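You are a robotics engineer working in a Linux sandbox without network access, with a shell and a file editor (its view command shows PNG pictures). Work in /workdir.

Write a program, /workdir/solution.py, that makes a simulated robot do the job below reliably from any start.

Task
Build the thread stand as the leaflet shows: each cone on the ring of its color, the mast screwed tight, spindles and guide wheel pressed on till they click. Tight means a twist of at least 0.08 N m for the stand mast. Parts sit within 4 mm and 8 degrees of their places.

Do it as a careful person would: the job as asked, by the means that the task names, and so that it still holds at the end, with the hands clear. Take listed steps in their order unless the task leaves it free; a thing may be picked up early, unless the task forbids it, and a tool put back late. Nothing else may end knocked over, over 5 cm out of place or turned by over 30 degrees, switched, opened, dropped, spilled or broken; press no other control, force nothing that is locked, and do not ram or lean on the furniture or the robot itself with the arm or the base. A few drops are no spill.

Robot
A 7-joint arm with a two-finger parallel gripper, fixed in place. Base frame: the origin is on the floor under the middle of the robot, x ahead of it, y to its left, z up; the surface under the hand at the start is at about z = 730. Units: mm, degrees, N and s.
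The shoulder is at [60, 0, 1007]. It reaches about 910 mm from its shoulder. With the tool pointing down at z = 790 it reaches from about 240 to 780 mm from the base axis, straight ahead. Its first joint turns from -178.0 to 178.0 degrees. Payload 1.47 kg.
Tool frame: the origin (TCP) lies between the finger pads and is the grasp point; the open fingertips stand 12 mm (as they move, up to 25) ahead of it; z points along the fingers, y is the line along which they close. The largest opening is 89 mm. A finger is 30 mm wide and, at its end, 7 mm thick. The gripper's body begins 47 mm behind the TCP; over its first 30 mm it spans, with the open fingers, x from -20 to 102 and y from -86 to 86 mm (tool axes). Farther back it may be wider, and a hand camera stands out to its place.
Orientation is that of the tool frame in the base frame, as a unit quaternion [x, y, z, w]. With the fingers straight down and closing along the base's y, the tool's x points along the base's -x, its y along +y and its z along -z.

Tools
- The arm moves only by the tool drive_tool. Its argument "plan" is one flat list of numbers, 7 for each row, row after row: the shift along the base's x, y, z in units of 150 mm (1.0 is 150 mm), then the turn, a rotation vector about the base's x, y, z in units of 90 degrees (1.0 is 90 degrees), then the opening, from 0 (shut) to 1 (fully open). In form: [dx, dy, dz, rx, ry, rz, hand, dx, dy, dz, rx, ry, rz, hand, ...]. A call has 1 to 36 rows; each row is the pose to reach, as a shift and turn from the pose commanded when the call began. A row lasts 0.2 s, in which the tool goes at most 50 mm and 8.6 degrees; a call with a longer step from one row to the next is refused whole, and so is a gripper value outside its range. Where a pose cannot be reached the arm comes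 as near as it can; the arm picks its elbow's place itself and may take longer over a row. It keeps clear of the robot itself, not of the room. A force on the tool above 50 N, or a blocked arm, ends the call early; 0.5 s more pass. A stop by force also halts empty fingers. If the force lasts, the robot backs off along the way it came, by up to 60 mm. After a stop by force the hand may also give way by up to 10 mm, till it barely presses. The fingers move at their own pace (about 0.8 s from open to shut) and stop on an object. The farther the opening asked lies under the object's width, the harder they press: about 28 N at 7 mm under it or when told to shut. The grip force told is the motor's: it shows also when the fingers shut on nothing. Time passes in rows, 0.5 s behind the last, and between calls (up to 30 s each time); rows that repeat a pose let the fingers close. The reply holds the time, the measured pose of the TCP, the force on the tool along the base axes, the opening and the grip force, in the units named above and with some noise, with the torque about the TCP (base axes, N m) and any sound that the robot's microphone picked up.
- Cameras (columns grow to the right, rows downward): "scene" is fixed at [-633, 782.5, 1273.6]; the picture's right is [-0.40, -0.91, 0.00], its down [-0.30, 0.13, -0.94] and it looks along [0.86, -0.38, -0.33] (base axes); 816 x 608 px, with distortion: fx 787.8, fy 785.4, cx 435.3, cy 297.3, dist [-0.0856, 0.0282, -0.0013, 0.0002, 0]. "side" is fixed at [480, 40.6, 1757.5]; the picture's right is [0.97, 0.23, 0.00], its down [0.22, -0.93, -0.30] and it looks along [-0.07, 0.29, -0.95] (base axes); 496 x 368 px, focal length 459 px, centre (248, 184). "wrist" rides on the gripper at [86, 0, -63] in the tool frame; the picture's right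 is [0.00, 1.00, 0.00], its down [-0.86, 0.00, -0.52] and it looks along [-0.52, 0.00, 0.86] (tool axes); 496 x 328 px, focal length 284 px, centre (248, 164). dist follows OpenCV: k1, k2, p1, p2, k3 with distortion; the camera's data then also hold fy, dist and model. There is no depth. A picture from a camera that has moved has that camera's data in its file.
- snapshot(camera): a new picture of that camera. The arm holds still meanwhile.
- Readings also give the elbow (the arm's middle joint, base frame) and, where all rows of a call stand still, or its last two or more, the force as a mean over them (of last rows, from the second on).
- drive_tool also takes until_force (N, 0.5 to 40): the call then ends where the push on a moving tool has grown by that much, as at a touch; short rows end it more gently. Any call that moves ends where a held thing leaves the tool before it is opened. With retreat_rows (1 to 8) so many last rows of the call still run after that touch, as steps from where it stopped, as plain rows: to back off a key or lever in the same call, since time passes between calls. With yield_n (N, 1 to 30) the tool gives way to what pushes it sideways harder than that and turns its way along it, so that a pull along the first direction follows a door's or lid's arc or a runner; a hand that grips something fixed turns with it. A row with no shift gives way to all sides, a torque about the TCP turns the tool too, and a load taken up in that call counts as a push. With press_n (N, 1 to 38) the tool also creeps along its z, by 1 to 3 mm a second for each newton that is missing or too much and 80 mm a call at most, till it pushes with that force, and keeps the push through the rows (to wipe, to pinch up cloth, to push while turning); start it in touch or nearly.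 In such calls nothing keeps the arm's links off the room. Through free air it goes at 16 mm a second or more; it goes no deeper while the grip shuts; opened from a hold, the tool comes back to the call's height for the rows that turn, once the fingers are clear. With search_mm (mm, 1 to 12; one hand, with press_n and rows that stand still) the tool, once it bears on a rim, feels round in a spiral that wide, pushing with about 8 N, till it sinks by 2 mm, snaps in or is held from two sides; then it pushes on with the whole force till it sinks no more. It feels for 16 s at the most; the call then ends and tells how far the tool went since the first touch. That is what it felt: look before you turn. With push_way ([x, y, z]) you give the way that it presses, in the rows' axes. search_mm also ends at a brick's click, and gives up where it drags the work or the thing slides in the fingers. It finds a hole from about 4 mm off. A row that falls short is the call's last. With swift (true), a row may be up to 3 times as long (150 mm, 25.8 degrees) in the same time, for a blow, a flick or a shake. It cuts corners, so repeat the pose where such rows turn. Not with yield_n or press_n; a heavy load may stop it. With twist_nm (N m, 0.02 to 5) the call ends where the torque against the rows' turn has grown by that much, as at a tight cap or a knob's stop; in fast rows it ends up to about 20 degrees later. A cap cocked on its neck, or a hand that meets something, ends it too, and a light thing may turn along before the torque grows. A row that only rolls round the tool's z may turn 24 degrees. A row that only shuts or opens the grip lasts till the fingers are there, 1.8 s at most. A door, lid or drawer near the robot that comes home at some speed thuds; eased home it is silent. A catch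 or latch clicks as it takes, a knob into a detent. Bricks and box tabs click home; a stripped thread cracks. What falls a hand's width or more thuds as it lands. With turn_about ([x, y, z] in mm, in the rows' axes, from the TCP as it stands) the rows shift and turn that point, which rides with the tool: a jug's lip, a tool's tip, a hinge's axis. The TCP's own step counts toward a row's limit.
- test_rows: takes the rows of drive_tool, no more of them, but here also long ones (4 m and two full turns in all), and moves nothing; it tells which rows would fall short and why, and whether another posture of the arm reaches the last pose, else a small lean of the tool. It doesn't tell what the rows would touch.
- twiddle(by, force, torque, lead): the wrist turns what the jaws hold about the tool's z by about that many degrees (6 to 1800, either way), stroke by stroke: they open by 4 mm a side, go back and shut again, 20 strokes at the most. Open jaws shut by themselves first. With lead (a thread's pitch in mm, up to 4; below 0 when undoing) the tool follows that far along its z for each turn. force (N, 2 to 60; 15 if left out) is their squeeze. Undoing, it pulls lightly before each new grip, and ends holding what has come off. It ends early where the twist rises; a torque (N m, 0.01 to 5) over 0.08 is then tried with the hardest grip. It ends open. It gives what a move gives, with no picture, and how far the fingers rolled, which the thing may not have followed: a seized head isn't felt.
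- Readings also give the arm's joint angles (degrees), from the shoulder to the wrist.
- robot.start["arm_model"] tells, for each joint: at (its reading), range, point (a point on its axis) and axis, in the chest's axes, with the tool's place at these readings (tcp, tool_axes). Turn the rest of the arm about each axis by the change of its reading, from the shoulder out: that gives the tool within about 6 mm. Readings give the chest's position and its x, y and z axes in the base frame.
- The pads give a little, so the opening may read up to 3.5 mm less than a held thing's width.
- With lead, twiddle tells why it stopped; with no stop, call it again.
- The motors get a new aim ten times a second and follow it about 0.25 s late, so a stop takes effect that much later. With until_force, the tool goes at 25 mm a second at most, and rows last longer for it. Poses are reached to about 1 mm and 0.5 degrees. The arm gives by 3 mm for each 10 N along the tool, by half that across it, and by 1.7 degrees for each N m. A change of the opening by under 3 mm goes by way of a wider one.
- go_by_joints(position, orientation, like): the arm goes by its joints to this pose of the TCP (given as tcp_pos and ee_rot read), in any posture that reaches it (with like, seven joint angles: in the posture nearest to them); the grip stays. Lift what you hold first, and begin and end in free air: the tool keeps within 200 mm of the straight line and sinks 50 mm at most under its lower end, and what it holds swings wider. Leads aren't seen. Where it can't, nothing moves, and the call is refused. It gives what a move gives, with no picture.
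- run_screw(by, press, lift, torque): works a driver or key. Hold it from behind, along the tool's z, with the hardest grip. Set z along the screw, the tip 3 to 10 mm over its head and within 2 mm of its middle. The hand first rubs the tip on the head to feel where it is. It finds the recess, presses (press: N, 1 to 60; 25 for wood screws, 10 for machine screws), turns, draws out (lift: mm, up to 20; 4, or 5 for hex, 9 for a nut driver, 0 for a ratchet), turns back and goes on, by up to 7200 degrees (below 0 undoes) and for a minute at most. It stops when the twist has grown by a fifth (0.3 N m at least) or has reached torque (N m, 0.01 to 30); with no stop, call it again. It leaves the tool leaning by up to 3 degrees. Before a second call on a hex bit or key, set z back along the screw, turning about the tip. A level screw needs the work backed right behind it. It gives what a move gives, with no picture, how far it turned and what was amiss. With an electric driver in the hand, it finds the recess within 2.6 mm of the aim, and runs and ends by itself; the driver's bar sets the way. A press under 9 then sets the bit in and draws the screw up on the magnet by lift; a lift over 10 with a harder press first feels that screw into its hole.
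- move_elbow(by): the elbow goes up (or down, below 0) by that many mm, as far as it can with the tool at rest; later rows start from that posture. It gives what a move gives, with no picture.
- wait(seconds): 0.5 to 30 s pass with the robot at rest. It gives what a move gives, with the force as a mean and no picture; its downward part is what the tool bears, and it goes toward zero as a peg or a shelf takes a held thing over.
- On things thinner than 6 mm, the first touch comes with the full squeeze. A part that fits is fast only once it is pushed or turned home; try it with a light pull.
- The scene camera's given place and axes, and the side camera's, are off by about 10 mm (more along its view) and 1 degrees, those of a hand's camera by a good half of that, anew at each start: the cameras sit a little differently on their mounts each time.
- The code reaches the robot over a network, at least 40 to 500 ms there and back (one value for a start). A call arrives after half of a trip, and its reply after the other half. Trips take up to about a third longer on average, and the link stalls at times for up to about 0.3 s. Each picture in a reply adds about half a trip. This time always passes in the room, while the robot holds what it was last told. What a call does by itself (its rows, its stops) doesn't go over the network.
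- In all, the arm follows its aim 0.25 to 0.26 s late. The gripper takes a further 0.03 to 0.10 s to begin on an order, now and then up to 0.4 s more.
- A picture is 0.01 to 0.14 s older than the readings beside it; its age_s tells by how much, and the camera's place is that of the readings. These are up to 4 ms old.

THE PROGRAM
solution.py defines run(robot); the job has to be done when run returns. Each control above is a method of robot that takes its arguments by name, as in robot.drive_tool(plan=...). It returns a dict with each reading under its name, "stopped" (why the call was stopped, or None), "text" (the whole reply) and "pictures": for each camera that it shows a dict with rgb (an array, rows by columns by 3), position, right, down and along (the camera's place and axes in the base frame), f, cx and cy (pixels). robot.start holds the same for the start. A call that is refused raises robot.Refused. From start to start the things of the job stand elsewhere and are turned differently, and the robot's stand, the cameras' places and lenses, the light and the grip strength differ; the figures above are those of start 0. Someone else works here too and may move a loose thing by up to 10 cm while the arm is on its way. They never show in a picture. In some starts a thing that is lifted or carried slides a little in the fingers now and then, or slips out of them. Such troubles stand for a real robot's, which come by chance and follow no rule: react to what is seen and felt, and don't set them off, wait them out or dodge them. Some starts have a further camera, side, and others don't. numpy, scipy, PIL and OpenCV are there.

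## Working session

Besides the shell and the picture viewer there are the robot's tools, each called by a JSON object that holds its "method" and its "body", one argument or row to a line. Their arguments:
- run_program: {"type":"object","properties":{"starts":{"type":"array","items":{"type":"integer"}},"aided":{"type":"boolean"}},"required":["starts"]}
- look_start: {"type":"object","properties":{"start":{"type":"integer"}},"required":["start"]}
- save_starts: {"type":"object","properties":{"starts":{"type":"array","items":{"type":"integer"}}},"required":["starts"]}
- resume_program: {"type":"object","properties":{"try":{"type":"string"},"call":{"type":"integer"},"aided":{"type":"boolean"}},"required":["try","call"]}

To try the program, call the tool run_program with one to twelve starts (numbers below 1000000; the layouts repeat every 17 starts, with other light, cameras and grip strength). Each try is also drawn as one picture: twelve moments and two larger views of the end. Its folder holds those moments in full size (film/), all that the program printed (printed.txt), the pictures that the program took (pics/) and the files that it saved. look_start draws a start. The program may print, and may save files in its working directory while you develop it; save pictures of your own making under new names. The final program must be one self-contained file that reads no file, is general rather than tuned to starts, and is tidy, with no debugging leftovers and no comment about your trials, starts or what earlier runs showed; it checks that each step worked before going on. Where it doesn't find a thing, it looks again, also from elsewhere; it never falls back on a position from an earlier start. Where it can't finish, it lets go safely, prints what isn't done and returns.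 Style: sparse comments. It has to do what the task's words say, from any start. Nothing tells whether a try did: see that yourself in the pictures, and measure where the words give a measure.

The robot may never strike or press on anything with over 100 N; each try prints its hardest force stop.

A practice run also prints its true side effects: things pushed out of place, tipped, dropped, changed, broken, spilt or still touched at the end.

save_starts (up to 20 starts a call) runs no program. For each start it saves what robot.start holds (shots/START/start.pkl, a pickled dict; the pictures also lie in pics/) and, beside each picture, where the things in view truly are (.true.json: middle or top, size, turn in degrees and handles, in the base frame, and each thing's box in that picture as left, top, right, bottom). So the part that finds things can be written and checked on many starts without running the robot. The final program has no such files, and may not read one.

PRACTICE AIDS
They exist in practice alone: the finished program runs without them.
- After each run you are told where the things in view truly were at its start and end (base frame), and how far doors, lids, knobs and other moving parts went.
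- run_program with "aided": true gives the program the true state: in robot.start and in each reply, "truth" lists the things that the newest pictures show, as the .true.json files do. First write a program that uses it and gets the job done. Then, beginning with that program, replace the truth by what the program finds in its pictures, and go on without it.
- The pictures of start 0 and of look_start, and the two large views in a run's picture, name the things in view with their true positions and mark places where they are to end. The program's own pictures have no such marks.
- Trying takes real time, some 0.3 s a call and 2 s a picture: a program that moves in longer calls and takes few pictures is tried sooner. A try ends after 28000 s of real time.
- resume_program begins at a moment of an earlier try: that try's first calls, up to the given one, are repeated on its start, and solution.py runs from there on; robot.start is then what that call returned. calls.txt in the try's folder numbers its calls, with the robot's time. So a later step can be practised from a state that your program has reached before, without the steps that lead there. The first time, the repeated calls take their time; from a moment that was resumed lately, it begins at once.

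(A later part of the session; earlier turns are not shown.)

View /workdir/tmp/o.jpg

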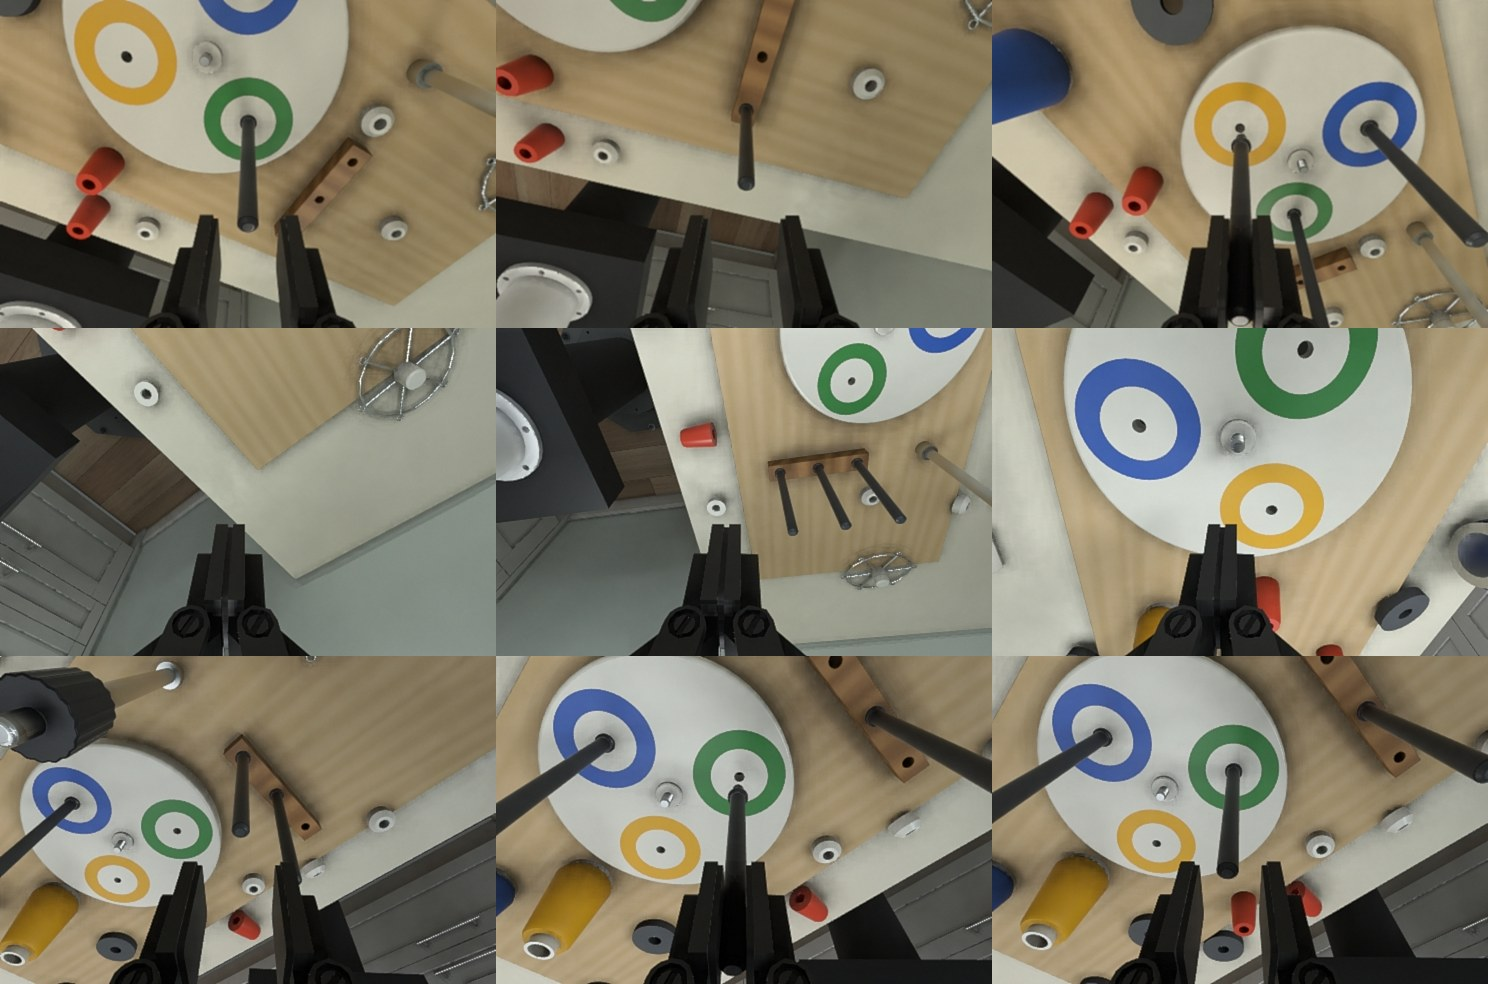

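```bash
cd /workdir && nohup bash -c 'for i in $(seq 1 500); do echo "$(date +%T) used $(free -m | awk "/Mem/{print \$3}") rss $(ps -eo rss,comm --sort=-rss | awk "/python/{printf \"%d \", \$1/1024}")"; sleep 5; done' > tmp/mem.log 2>&1 &
sleep 1; echo started
```

```text
started
```

{"method": "run_program", "body": {
  "starts": [2041,2045,2051,2052,2053,2054]
}}

```text
start 2041: the program ran to its end; ended at 808 s after 381 calls; force stops 1, the hardest at 50 N; side effects: none; picture: runs/040_start2041/film.png
truly, at the start (base frame, mm): felt pad middle [434.0, 266.0, 746.0], turned -3.0 degrees; cone holder middle [318.0, -11.0, 750.0], turned -85.0 degrees; gold thread cone middle [584.0, 172.0, 783.0], turned -52.0 degrees; cone retainer middle [463.0, -299.0, 748.0], turned -155.0 degrees; felt pad middle [338.0, 207.0, 742.0], turned -69.0 degrees; cone holder middle [470.0, 192.0, 761.0], turned 135.0 degrees; green thread cone middle [642.0, 270.0, 783.0], turned 146.0 degrees; cone retainer middle [318.0, -71.0, 737.0], turned 180.0 degrees; felt pad middle [500.0, 97.0, 746.0], turned -90.0 degrees; cone holder middle [389.0, -9.0, 761.0], turned -155.0 degrees; blue thread cone middle [384.0, 114.0, 783.0], turned 57.0 degrees; cone retainer middle [547.0, -197.0, 748.0], turned -180.0 degrees; cone spindle middle [508.0, -200.0, 810.0], turned -90.0 degrees; cone spindle middle [460.0, -200.0, 810.0], turned -90.0 degrees; cone spindle middle [412.0, -200.0, 810.0], turned -90.0 degrees; stand mast middle [595.0, -200.0, 836.0], turned -90.0 degrees
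truly, at the end (base frame, mm): felt pad middle [582.0, -50.0, 766.0], turned -95.0 degrees; cone holder middle [496.0, 1.0, 791.0], turned -6.0 degrees; gold thread cone middle [496.0, 0.0, 813.0], turned -91.0 degrees; cone retainer middle [496.0, -100.0, 863.0], turned -141.0 degrees; felt pad middle [496.0, 1.0, 766.0], turned -140.0 degrees; cone holder middle [583.0, -50.0, 791.0], turned 105.0 degrees; green thread cone middle [496.0, -100.0, 813.0], turned 146.0 degrees; cone retainer middle [583.0, -50.0, 863.0], turned 88.0 degrees; felt pad middle [496.0, -101.0, 766.0], turned -118.0 degrees; cone holder middle [496.0, -100.0, 791.0], turned -144.0 degrees; blue thread cone middle [583.0, -50.0, 813.0], turned -11.0 degrees; cone retainer middle [496.0, 0.0, 863.0], turned -150.0 degrees; cone spindle middle [496.0, -100.0, 815.0], turned -75.0 degrees; cone spindle middle [496.0, 0.0, 815.0], turned -91.0 degrees; cone spindle middle [583.0, -50.0, 815.0], turned -45.0 degrees; stand mast middle [525.0, -50.0, 861.0], turned -42.0 degrees
Trying again: the fingers didn't get hold of the felt pad.

start 2045: the program ran to its end; ended at 1072 s after 517 calls; force stops 0; side effects: none; picture: runs/040_start2045/film.png
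truly, at the start (base frame, mm): felt pad middle [670.0, 359.0, 742.0], turned 94.0 degrees; cone holder middle [484.0, 202.0, 761.0], turned -34.0 degrees; gold thread cone middle [574.0, 259.0, 783.0], turned -1.0 degrees; cone retainer middle [318.0, -150.0, 737.0], turned -159.0 degrees; felt pad middle [353.0, 374.0, 746.0], turned 168.0 degrees; cone holder middle [393.0, 301.0, 761.0], turned -157.0 degrees; green thread cone middle [539.0, 335.0, 783.0], turned 82.0 degrees; cone retainer middle [663.0, -196.0, 744.0], turned -134.0 degrees; felt pad middle [343.0, 217.0, 743.0], turned 35.0 degrees; cone holder middle [317.0, -42.0, 743.0], turned -93.0 degrees; blue thread cone middle [286.0, 127.0, 753.0], turned 106.0 degrees; cone retainer middle [533.0, -160.0, 748.0], turned 135.0 degrees; cone spindle middle [508.0, -100.0, 810.0], turned -90.0 degrees; cone spindle middle [460.0, -100.0, 810.0], turned -90.0 degrees; cone spindle middle [412.0, -100.0, 810.0], turned -90.0 degrees; stand mast middle [595.0, -100.0, 836.0], turned -90.0 degrees
truly, at the end (base frame, mm): felt pad middle [583.0, 50.0, 766.0], turned 21.0 degrees; cone holder middle [496.0, 0.0, 791.0], turned -22.0 degrees; gold thread cone middle [497.0, 100.0, 813.0], turned 26.0 degrees; cone retainer middle [496.0, 100.0, 863.0], turned -7.0 degrees; felt pad middle [496.0, 101.0, 766.0], turned 22.0 degrees; cone holder middle [583.0, 50.0, 791.0], turned 146.0 degrees; green thread cone middle [497.0, 0.0, 813.0], turned 88.0 degrees; cone retainer middle [496.0, -1.0, 863.0], turned -96.0 degrees; felt pad middle [495.0, 1.0, 766.0], turned 4.0 degrees; cone holder middle [496.0, 100.0, 791.0], turned 68.0 degrees; blue thread cone middle [584.0, 50.0, 813.0], turned -53.0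 degrees; cone retainer middle [583.0, 50.0, 863.0], turned 180.0 degrees; cone spindle middle [496.0, 100.0, 815.0], turned -58.0 degrees; cone spindle middle [496.0, 0.0, 815.0], turned -75.0 degrees; cone spindle middle [583.0, 50.0, 815.0], turned -91.0 degrees; stand mast middle [525.0, 50.0, 861.0], turned -84.0 degrees
Trying again: the fingers didn't get hold of the felt pad.
Trying again: the fingers can't get round the retainer.

start 2051: the program ran to its end; ended at 752 s after 395 calls; force stops 0; side effects: none; picture: runs/040_start2051/film.png
truly, at the start (base frame, mm): felt pad middle [182.0, 515.0, 746.0], turned -105.0 degrees; cone holder middle [363.0, 305.0, 761.0], turned 136.0 degrees; gold thread cone middle [405.0, 475.0, 783.0], turned 124.0 degrees; cone retainer middle [472.0, 160.0, 744.0], turned 121.0 degrees; felt pad middle [313.0, 416.0, 746.0], turned -41.0 degrees; cone holder middle [365.0, 235.0, 743.0], turned -11.0 degrees; green thread cone middle [388.0, 720.0, 772.0], turned 92.0 degrees; cone retainer middle [446.0, 231.0, 748.0], turned 33.0 degrees; felt pad middle [270.0, 330.0, 735.0], turned -41.0 degrees; cone holder middle [195.0, 402.0, 750.0], turned 73.0 degrees; blue thread cone middle [397.0, 579.0, 783.0], turned -45.0 degrees; cone retainer middle [546.0, 105.0, 748.0], turned -56.0 degrees; cone spindle middle [607.0, 253.0, 810.0], turned -45.0 degrees; cone spindle middle [573.0, 219.0, 810.0], turned -45.0 degrees; cone spindle middle [539.0, 185.0, 810.0], turned -45.0 degrees; stand mast middle [668.0, 315.0, 836.0], turned -45.0 degrees
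truly, at the end (base frame, mm): felt pad middle [554.0, 412.0, 766.0], turned -101.0 degrees; cone holder middle [528.0, 315.0, 791.0], turned 108.0 degrees; gold thread cone middle [457.0, 386.0, 813.0], turned 98.0 degrees; cone retainer middle [457.0, 386.0, 863.0], turned -68.0 degrees; felt pad middle [528.0, 316.0, 766.0], turned -114.0 degrees; cone holder middle [457.0, 387.0, 791.0], turned 8.0 degrees; green thread cone middle [527.0, 314.0, 813.0], turned 46.0 degrees; cone retainer middle [527.0, 315.0, 863.0], turned 65.0 degrees; felt pad middle [457.0, 387.0, 766.0], turned -68.0 degrees; cone holder middle [554.0, 412.0, 791.0], turned -16.0 degrees; blue thread cone middle [555.0, 412.0, 813.0], turned -113.0 degrees; cone retainer middle [554.0, 412.0, 863.0], turned -56.0 degrees; cone spindle middle [527.0, 315.0, 815.0], turned -52.0 degrees; cone spindle middle [457.0, 386.0, 815.0], turned -36.0 degrees; cone spindle middle [554.0, 412.0, 815.0], turned -73.0 degrees; stand mast middle [513.0, 371.0, 861.0], turned 12.0 degrees
Trying again: the felt pad slipped out of the fingers.

start 2052: the program ran to its end; ended at 920 s after 405 calls; force stops 0; side effects: none; picture: runs/040_start2052/film.png
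truly, at the start (base frame, mm): felt pad middle [202.0, 576.0, 746.0], turned -45.0 degrees; cone holder middle [389.0, 534.0, 761.0], turned -133.0 degrees; gold thread cone middle [286.0, 236.0, 772.0], turned -89.0 degrees; cone retainer middle [464.0, 97.0, 744.0], turned -26.0 degrees; felt pad middle [402.0, 725.0, 735.0], turned 43.0 degrees; cone holder middle [392.0, 663.0, 743.0], turned -32.0 degrees; green thread cone middle [265.0, 640.0, 783.0], turned -45.0 degrees; cone retainer middle [417.0, 117.0, 737.0], turned 117.0 degrees; felt pad middle [358.0, 156.0, 735.0], turned 137.0 degrees; cone holder middle [263.0, 503.0, 761.0], turned -62.0 degrees; blue thread cone middle [78.0, 456.0, 772.0], turned 110.0 degrees; cone retainer middle [737.0, 257.0, 748.0], turned 13.0 degrees; cone spindle middle [536.0, 253.0, 810.0], turned -45.0 degrees; cone spindle middle [502.0, 219.0, 810.0], turned -45.0 degrees; cone spindle middle [468.0, 185.0, 810.0], turned -45.0 degrees; stand mast middle [598.0, 315.0, 836.0], turned -45.0 degrees
truly, at the end (base frame, mm): felt pad middle [484.0, 412.0, 766.0], turned -75.0 degrees; cone holder middle [457.0, 316.0, 791.0], turned 171.0 degrees; gold thread cone middle [387.0, 387.0, 813.0], turned -52.0 degrees; cone retainer middle [386.0, 386.0, 863.0], turned 83.0 degrees; felt pad middle [386.0, 387.0, 766.0], turned 71.0 degrees; cone holder middle [386.0, 386.0, 791.0], turned 155.0 degrees; green thread cone middle [458.0, 314.0, 813.0], turned -149.0 degrees; cone retainer middle [457.0, 315.0, 863.0], turned 116.0 degrees; felt pad middle [458.0, 315.0, 766.0], turned 154.0 degrees; cone holder middle [484.0, 412.0, 791.0], turned -83.0 degrees; blue thread cone middle [484.0, 412.0, 813.0],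 turned 30.0 degrees; cone retainer middle [483.0, 412.0, 863.0], turned 88.0 degrees; cone spindle middle [386.0, 386.0, 815.0], turned 12.0 degrees; cone spindle middle [457.0, 315.0, 815.0], turned -11.0 degrees; cone spindle middle [483.0, 412.0, 815.0], turned 8.0 degrees; stand mast middle [442.0, 371.0, 861.0], turned -9.0 degrees

start 2053: the program ran to its end; ended at 719 s after 370 calls; force stops 0; side effects: none; picture: runs/040_start2053/film.png
truly, at the start (base frame, mm): felt pad middle [252.0, 274.0, 735.0], turned -106.0 degrees; cone holder middle [118.0, 397.0, 750.0], turned 4.0 degrees; gold thread cone middle [365.0, 557.0, 783.0], turned -119.0 degrees; cone retainer middle [296.0, 218.0, 737.0], turned -11.0 degrees; felt pad middle [195.0, 446.0, 746.0], turned 118.0 degrees; cone holder middle [353.0, 255.0, 761.0], turned -57.0 degrees; green thread cone middle [265.0, 640.0, 783.0], turned -45.0 degrees; cone retainer middle [460.0, 82.0, 737.0], turned -126.0 degrees; felt pad middle [320.0, 457.0, 746.0], turned -45.0 degrees; cone holder middle [409.0, 213.0, 761.0], turned 24.0 degrees; blue thread cone middle [29.0, 435.0, 753.0], turned -43.0 degrees; cone retainer middle [523.0, 18.0, 737.0], turned 170.0 degrees; cone spindle middle [536.0, 253.0, 810.0], turned -45.0 degrees; cone spindle middle [502.0, 219.0, 810.0], turned -45.0 degrees; cone spindle middle [468.0, 185.0, 810.0], turned -45.0 degrees; stand mast middle [598.0, 315.0, 836.0], turned -45.0 degrees
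truly, at the end (base frame, mm): felt pad middle [386.0, 386.0, 766.0], turned -107.0 degrees; cone holder middle [483.0, 413.0, 791.0], turned -65.0 degrees; gold thread cone middle [387.0, 385.0, 813.0], turned -132.0 degrees; cone retainer middle [483.0, 413.0, 863.0], turned 20.0 degrees; felt pad middle [457.0, 315.0, 766.0], turned 73.0 degrees; cone holder middle [457.0, 316.0, 791.0], turned -37.0 degrees; green thread cone middle [457.0, 316.0, 813.0], turned -116.0 degrees; cone retainer middle [457.0, 315.0, 863.0], turned -82.0 degrees; felt pad middle [484.0, 412.0, 766.0], turned -104.0 degrees; cone holder middle [386.0, 386.0, 791.0], turned 7.0 degrees; blue thread cone middle [481.0, 414.0, 813.0], turned -6.0 degrees; cone retainer middle [386.0, 387.0, 863.0], turned 170.0 degrees; cone spindle middle [483.0, 412.0, 815.0], turned 0.0 degrees; cone spindle middle [386.0, 386.0, 815.0], turned 15.0 degrees; cone spindle middle [457.0, 315.0, 815.0], turned -60.0 degrees; stand mast middle [442.0, 371.0, 861.0], turned -57.0 degrees

start 2054: the program ran to its end; ended at 740 s after 416 calls; force stops 0; side effects: none; picture: runs/040_start2054/film.png
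truly, at the start (base frame, mm): felt pad middle [96.0, 682.0, 746.0], turned -45.0 degrees; cone holder middle [137.0, 552.0, 761.0], turned 47.0 degrees; gold thread cone middle [229.0, 811.0, 777.0], turned 28.0 degrees; cone retainer middle [339.0, 224.0, 744.0], turned 76.0 degrees; felt pad middle [155.0, 623.0, 746.0], turned -45.0 degrees; cone holder middle [81.0, 507.0, 761.0], turned -50.0 degrees; green thread cone middle [159.0, 746.0, 783.0], turned -45.0 degrees; cone retainer middle [218.0, 331.0, 737.0], turned 99.0 degrees; felt pad middle [146.0, 410.0, 743.0], turned 124.0 degrees; cone holder middle [279.0, 254.0, 750.0], turned -176.0 degrees; blue thread cone middle [220.0, 685.0, 783.0], turned -45.0 degrees; cone retainer middle [522.0, 141.0, 743.0], turned 78.0 degrees; cone spindle middle [430.0, 359.0, 810.0], turned -45.0 degrees; cone spindle middle [396.0, 325.0, 810.0], turned -45.0 degrees; cone spindle middle [362.0, 291.0, 810.0], turned -45.0 degrees; stand mast middle [492.0, 421.0, 836.0], turned -45.0 degrees
truly, at the end (base frame, mm): felt pad middle [352.0, 421.0, 766.0], turned -75.0 degrees; cone holder middle [378.0, 519.0, 791.0], turned 46.0 degrees; gold thread cone middle [280.0, 493.0, 813.0], turned 15.0 degrees; cone retainer middle [280.0, 492.0, 863.0], turned -157.0 degrees; felt pad middle [376.0, 518.0, 766.0], turned -119.0 degrees; cone holder middle [351.0, 421.0, 791.0], turned -112.0 degrees; green thread cone middle [352.0, 422.0, 813.0], turned -26.0 degrees; cone retainer middle [376.0, 518.0, 863.0], turned 84.0 degrees; felt pad middle [280.0, 493.0, 766.0], turned 79.0 degrees; cone holder middle [280.0, 492.0, 791.0], turned -174.0 degrees; blue thread cone middle [379.0, 520.0, 813.0], turned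 -14.0 degrees; cone retainer middle [351.0, 421.0, 863.0], turned 172.0 degrees; cone spindle middle [377.0, 518.0, 815.0], turned -14.0 degrees; cone spindle middle [351.0, 421.0, 815.0], turned -38.0 degrees; cone spindle middle [280.0, 492.0, 815.0], turned -30.0 degrees; stand mast middle [336.0, 477.0, 861.0], turned -24.0 degrees
```

```bash
cd /workdir && export OMP_NUM_THREADS=1 OPENBLAS_NUM_THREADS=1 && pkill -f "seq 1 500"; sort -k3 -n tmp/mem.log | tail -3; python3 tmp/wheel.py 040_; awk '{k=$4; c[k]++} END{for(k in c) print k,c[k]}' runs/040_start2041/calls.txt; grep -n -i -E "force|stop" runs/040_start2041/calls.txt | head; head -3 runs/040_start2041/calls.txt; grep -n -E "go_by|twiddle" runs/040_start2041/calls.txt; ls runs/040_start2041/pics/*wrist.png | xargs -n1 basename | cut -d_ -f1 | tr '\n' ' '; cat src/b_arm.py
```

```text
09:39:30 used 2323 rss 401 387 376 372 372 371 15 15 15 14 14 14 11 
09:39:35 used 2324 rss 401 387 376 372 372 371 15 15 15 14 14 14 11 
09:39:40 used 2324 rss 401 387 376 372 372 371 15 15 15 14 14 14 11 
040_start2041 miss 0.14 score 0.56 middle [525.  -50.5 956. ] tilt 0.2 spoke off ring -0.6
040_start2045 miss 0.07 score 0.54 middle [525.1  49.5 955.3] tilt 0.1 spoke off ring 0.7
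040_start2051 miss 0.11 score 0.53 middle [512.7 370.4 955.1] tilt 0.4 spoke off ring 0.4
040_start2052 miss 0.20 score 0.51 middle [441.3 370.8 955.3] tilt 0.6 spoke off ring 0.6
040_start2053 miss 0.11 score 0.56 middle [441.8 372.1 954.9] tilt 0.2 spoke off ring -1.2
040_start2054 miss 0.08 score 0.56 middle [336.4 477.1 955.2] tilt 0.1 spoke off ring 0.2
drive_tool 236
twiddle 2
snapshot 70
go_by_joints 1
test_rows 72
1 1.5 s test_rows
2 7.1 s drive_tool
3 8.7 s drive_tool
169:169 324.4 s go_by_joints
359:359 728.0 s twiddle
360:360 773.0 s twiddle
000 005 008 012 018 022 025 029 033 036 040 043 047 050 054 058 061 071 082 086 098 105 108 118 126 129 141 144 147 151 160 166 170 179 185 189 202 209 212 221 233 236 245 251 254 264 271 274 282 289 292 302 309 312 323 330 333 341 348 351 359 367 370 378 384 388 397 408 411 419 425 

class Chain:
    """The arm's joints, from the model that the robot gives of itself."""

    FREE = [0, 1, 3, 4, 5]

    def __init__(self, start):
        model = start["arm_model"]
        chest = Pose(start["chest position"], np.transpose(start["chest axes"]))
        self.rest, self.limits = np.array(model["at"]), np.array(model["range"])
        self.points, self.axes = chest.at(model["point"]), unit(np.array(model["axis"]) @ chest.R.T)
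        self.tool = chest @ Pose(model["tcp"], np.transpose(model["tool_axes"]))
        self.shoulder = self.points[0]

    def forward(self, joints):
        """The tool's poses, and each joint's axis and point, for rows of joint angles."""
        link, axes, points = Pose(), [], []
        for axis, point, change in zip(self.axes, self.points, (joints - self.rest).T):
            R = turn(change[:, None] * axis)
            link = link @ Pose(point - R @ point, R)
            axes.append(link.R @ axis)
            points.append(link.at(point))
        return link @ self.tool, np.stack(axes, axis=1), np.stack(points, axis=1)

    def may_reach(self, goals):
        """A quick test that rules out goals for which the wrist would be too far off."""
        wrist = self.tool.local(self.points[5])
        upper, fore = norm(self.points[3] - self.points[1]), norm(self.points[5] - self.points[3])
        apart = np.linalg.norm(goals.p + goals.axis * wrist[2] - self.shoulder, axis=1)
        return apart < upper + fore + norm(wrist[:2])

    def solve(self, goals):
        """Joint angles with the elbow upright, the joints' places, and which goals are well in reach."""
        joints = np.tile([0.0, 0, 0, 75, 0, 75, 0], (len(goals), 1))
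        joints[:, 0] = bearing(goals.p - 250 * goals.axis - self.shoulder)
        for _ in range(16):
            tool, axes, points = self.forward(joints)
            error = np.c_[goals.p - tool.p, 250 * (goals.axis - tool.axis)]
            axes, levers = axes[:, self.FREE], tool.p[:, None] - points[:, self.FREE]
            J = np.concatenate([np.cross(axes, levers), 250 * np.cross(axes, tool.axis[:, None])], axis=2)
            step = np.degrees(np.linalg.solve(J @ J.transpose(0, 2, 1) + 60 * np.eye(5), J @ error[..., None]))
            joints[:, self.FREE] += step[..., 0] / np.maximum(1, np.abs(step).max(axis=1) / 25)
        tool, _, points = self.forward(joints)
        joints[:, 6] = bearing(np.einsum("ni,nij->nj", goals.R[..., 0], tool.R))
        reached = np.linalg.norm(error, axis=1) < 1
        reached &= ((joints > self.limits[:, 0] + 12) & (joints < self.limits[:, 1] - 12)).all(axis=1)
        reached &= (joints[:, 3] > 38) & (np.abs(joints[:, 4]) < 110) & (joints[:, 5] > -50)
        return joints, points, reached


FULL_OPENING = 89.1


def fingertip(gap):
    """How far the fingertips stand ahead of the TCP; the fingers swing forward as they shut."""
    return np.sqrt(55 ** 2 - (gap / 2 - 9.03) ** 2) - 29.6


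def hand_boxes(gap):
    """The hand as boxes in the tool's frame: low corner, high corner, spacing of points on them."""
    tip, y = fingertip(gap), gap / 2
    finger = [((-15, y, tip - 14), (15, y + 7, tip), 5), ((-15, y, tip - 42), (15, y + 14, tip - 14), 7),
              ((-12, y, tip - 60), (12, y + 24, tip - 40), 9), ((-10, 20, -95), (10, y + 42, tip - 52), 12)]
    other = [((a[0], -b[1], a[2]), (b[0], -a[1], b[2]), spacing) for a, b, spacing in finger]
    body = [((-23, -52, -80), (23, 52, -47), 10), ((-38, -52, -152), (38, 52, -80), 16),
            ((-60, -20, -123), (-20, 20, -78), 14), ((72, -17, -100), (112, 17, -60), 12),
            ((30, -6, -128), (80, 6, -85), 14), ((-50, -50, -300), (50, 50, -152), 25)]
    return finger + other + body


def pitch_shows(shape, held):
    """The hand camera looks along the gap, so it tells a held rod's pitch only if it sees the rod's foot."""
    return shape.size < 60 or -38 < np.degrees(np.arctan2(held.p[0] - 86, held.p[2] + 63)) < -3


@functools.lru_cache(maxsize=None)
def hand_corners(gap):
    return np.array([corner for low, high, _ in hand_boxes(gap) for corner in itertools.product(*zip(low, high))])


@functools.lru_cache(maxsize=None)
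def hand_balls(gap):
    """Balls on the hand's surface; the sparser they stand, the larger they are."""
    balls = []
    for low, high, spacing in hand_boxes(gap):
        lines = [np.linspace(a, b, int(np.ceil((b - a) / spacing)) + 1) for a, b in zip(low, high)]
        points = np.array(list(itertools.product(*lines)))
        points = points[((points == low) | (points == high)).any(axis=1)]
        balls.append(np.c_[points, np.full(len(points), (spacing - 5) * 0.6)])
    return np.vstack(balls)


def straight(start, end, step=45.0):
    count = int(max(norm(end.p - start.p) / step, norm(turn_between(start.R, end.R)) / 7.8)) + 1
    return [start.toward(end, (i + 1) / count) for i in range(count)]


class Arm:
    """Sends rows to the robot, and keeps track of the commanded pose that rows count from."""

    def __init__(self, robot):
        self.robot, self.chain = robot, Chain(robot.start)
        self.read(robot.start)
        self.opening = self.gap
        self.resume()

    def read(self, reply):
        self.tool = Pose(reply["tcp_pos"], Rotation.from_quat(reply["ee_rot"]).as_matrix())
        self.joints = np.array(reply["joint angles"])
        self.gap, self.force = reply["finger_gap"], np.array(reply["contact_force"])
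        self.stopped, self.text = reply["stopped"], reply["text"]

    def resume(self):
        self.aim, self.doubt = self.tool, 20.0

    def plan(self, poses):
        """Rows for as many of the poses as fit in one call, and how many those are."""
        rows, last, count = [], np.zeros(6), 0
        for pose in poses:
            row = np.r_[(pose.p - self.aim.p) / 150, turn_between(self.aim.R, pose.R) / 90]
            pieces = int(max(norm((row - last)[:3]) * 150 / 49, norm((row - last)[3:]) * 90 / 8.4)) + 1
            if len(rows) + pieces > 36:
                break
            rows += list(np.linspace(last, row, pieces + 1)[1:])
            last, count = row, count + 1
        hand = np.clip(self.opening / FULL_OPENING, 0, 1)
        return np.c_[rows, np.full(len(rows), hand)].round(6).ravel().tolist(), count

    def can_follow(self, poses):
        return "would fall short" not in self.robot.test_rows(plan=self.plan(poses)[0])

    def follow(self, poses, **options):
        """Goes through the poses; False if something ended that early."""
        while poses:
            plan, count = self.plan(poses)
            self.read(self.robot.drive_tool(plan=plan, **options))
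            if self.stopped or "out of reach" in self.text:
                self.resume()
                return False
            self.doubt += 0.02 + norm(poses[count - 1].p - self.aim.p) / 400
            self.aim, poses = poses[count - 1], poses[count:]
        self.aim = self.aim.toward(self.tool, self.doubt / (self.doubt + 1))
        self.doubt /= self.doubt + 1
        return True

    def retrace(self, poses):
        """Goes back a little along the poses that led here."""
        here = np.argmin([norm(pose.p - self.tool.p) + norm(turn_between(pose.R, self.tool.R)) for pose in poses])
        self.follow(poses[max(here - 4, 0):max(here, 1)][::-1])

    def move(self, goal, step=45.0, **options):
        return self.follow(straight(self.aim, goal, step) + [goal], **options)

    def lower(self, goal):
        """Goes down slowly; False if the hand or its load met something."""
        near = goal.shifted(Z * min(7, self.aim.p[2] - goal.p[2]))
        return self.follow(straight(self.aim, near, 20) + straight(near, goal, 2.5), until_force=5)

    def align(self, goal, point, tolerance, height_tolerance=2.0):
        """Every move ends a little off, so this nudges the tool till a point that rides with it is in place."""
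        for attempt in range(14):
            miss, leeway = self.tool.at(point) - goal.at(point), 1 + attempt / 12
            if norm(miss[:2]) < tolerance * leeway and abs(miss[2]) < height_tolerance * leeway:
                break
            if norm(self.force) > 4.5 or not self.follow([goal.shifted(Z * 0.05 * (-1) ** attempt)]):
                break

    def press(self, force, rows, give_way=False):
        """Creeps straight down till it pushes with that force; True if something clicked."""
        sideways = self.force * [1, 1, 0]
        shift = unit(sideways) * min(0.3 * norm(sideways), 0.9) * (give_way and norm(sideways) > 1.2)
        plan = self.plan([self.aim.shifted(shift)] * rows)[0]
        self.read(self.robot.drive_tool(plan=plan, press_n=force, push_way=[0, 0, -1]))
        self.resume()
        return any(sound in self.text for sound in ("snap", "click"))

    def twiddle(self, by, torque):
        reply = self.robot.twiddle(by=by, force=15, torque=torque, lead=np.sign(by) * THREAD_PITCH)
        self.read(reply)
        self.resume()
        self.opening = self.gap

    def assume(self, joints):
        """Goes by the joints to the posture with those angles."""
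        pose = self.chain.forward(joints[None])[0][0]
        quaternion = Rotation.from_matrix(pose.R).as_quat()
        self.read(self.robot.go_by_joints(position=pose.p.tolist(), orientation=quaternion.tolist(), like=joints.tolist()))
        self.resume()

    def set_opening(self, opening):
        self.opening = opening
        self.read(self.robot.drive_tool(plan=self.plan([self.aim] * 2)[0]))
```

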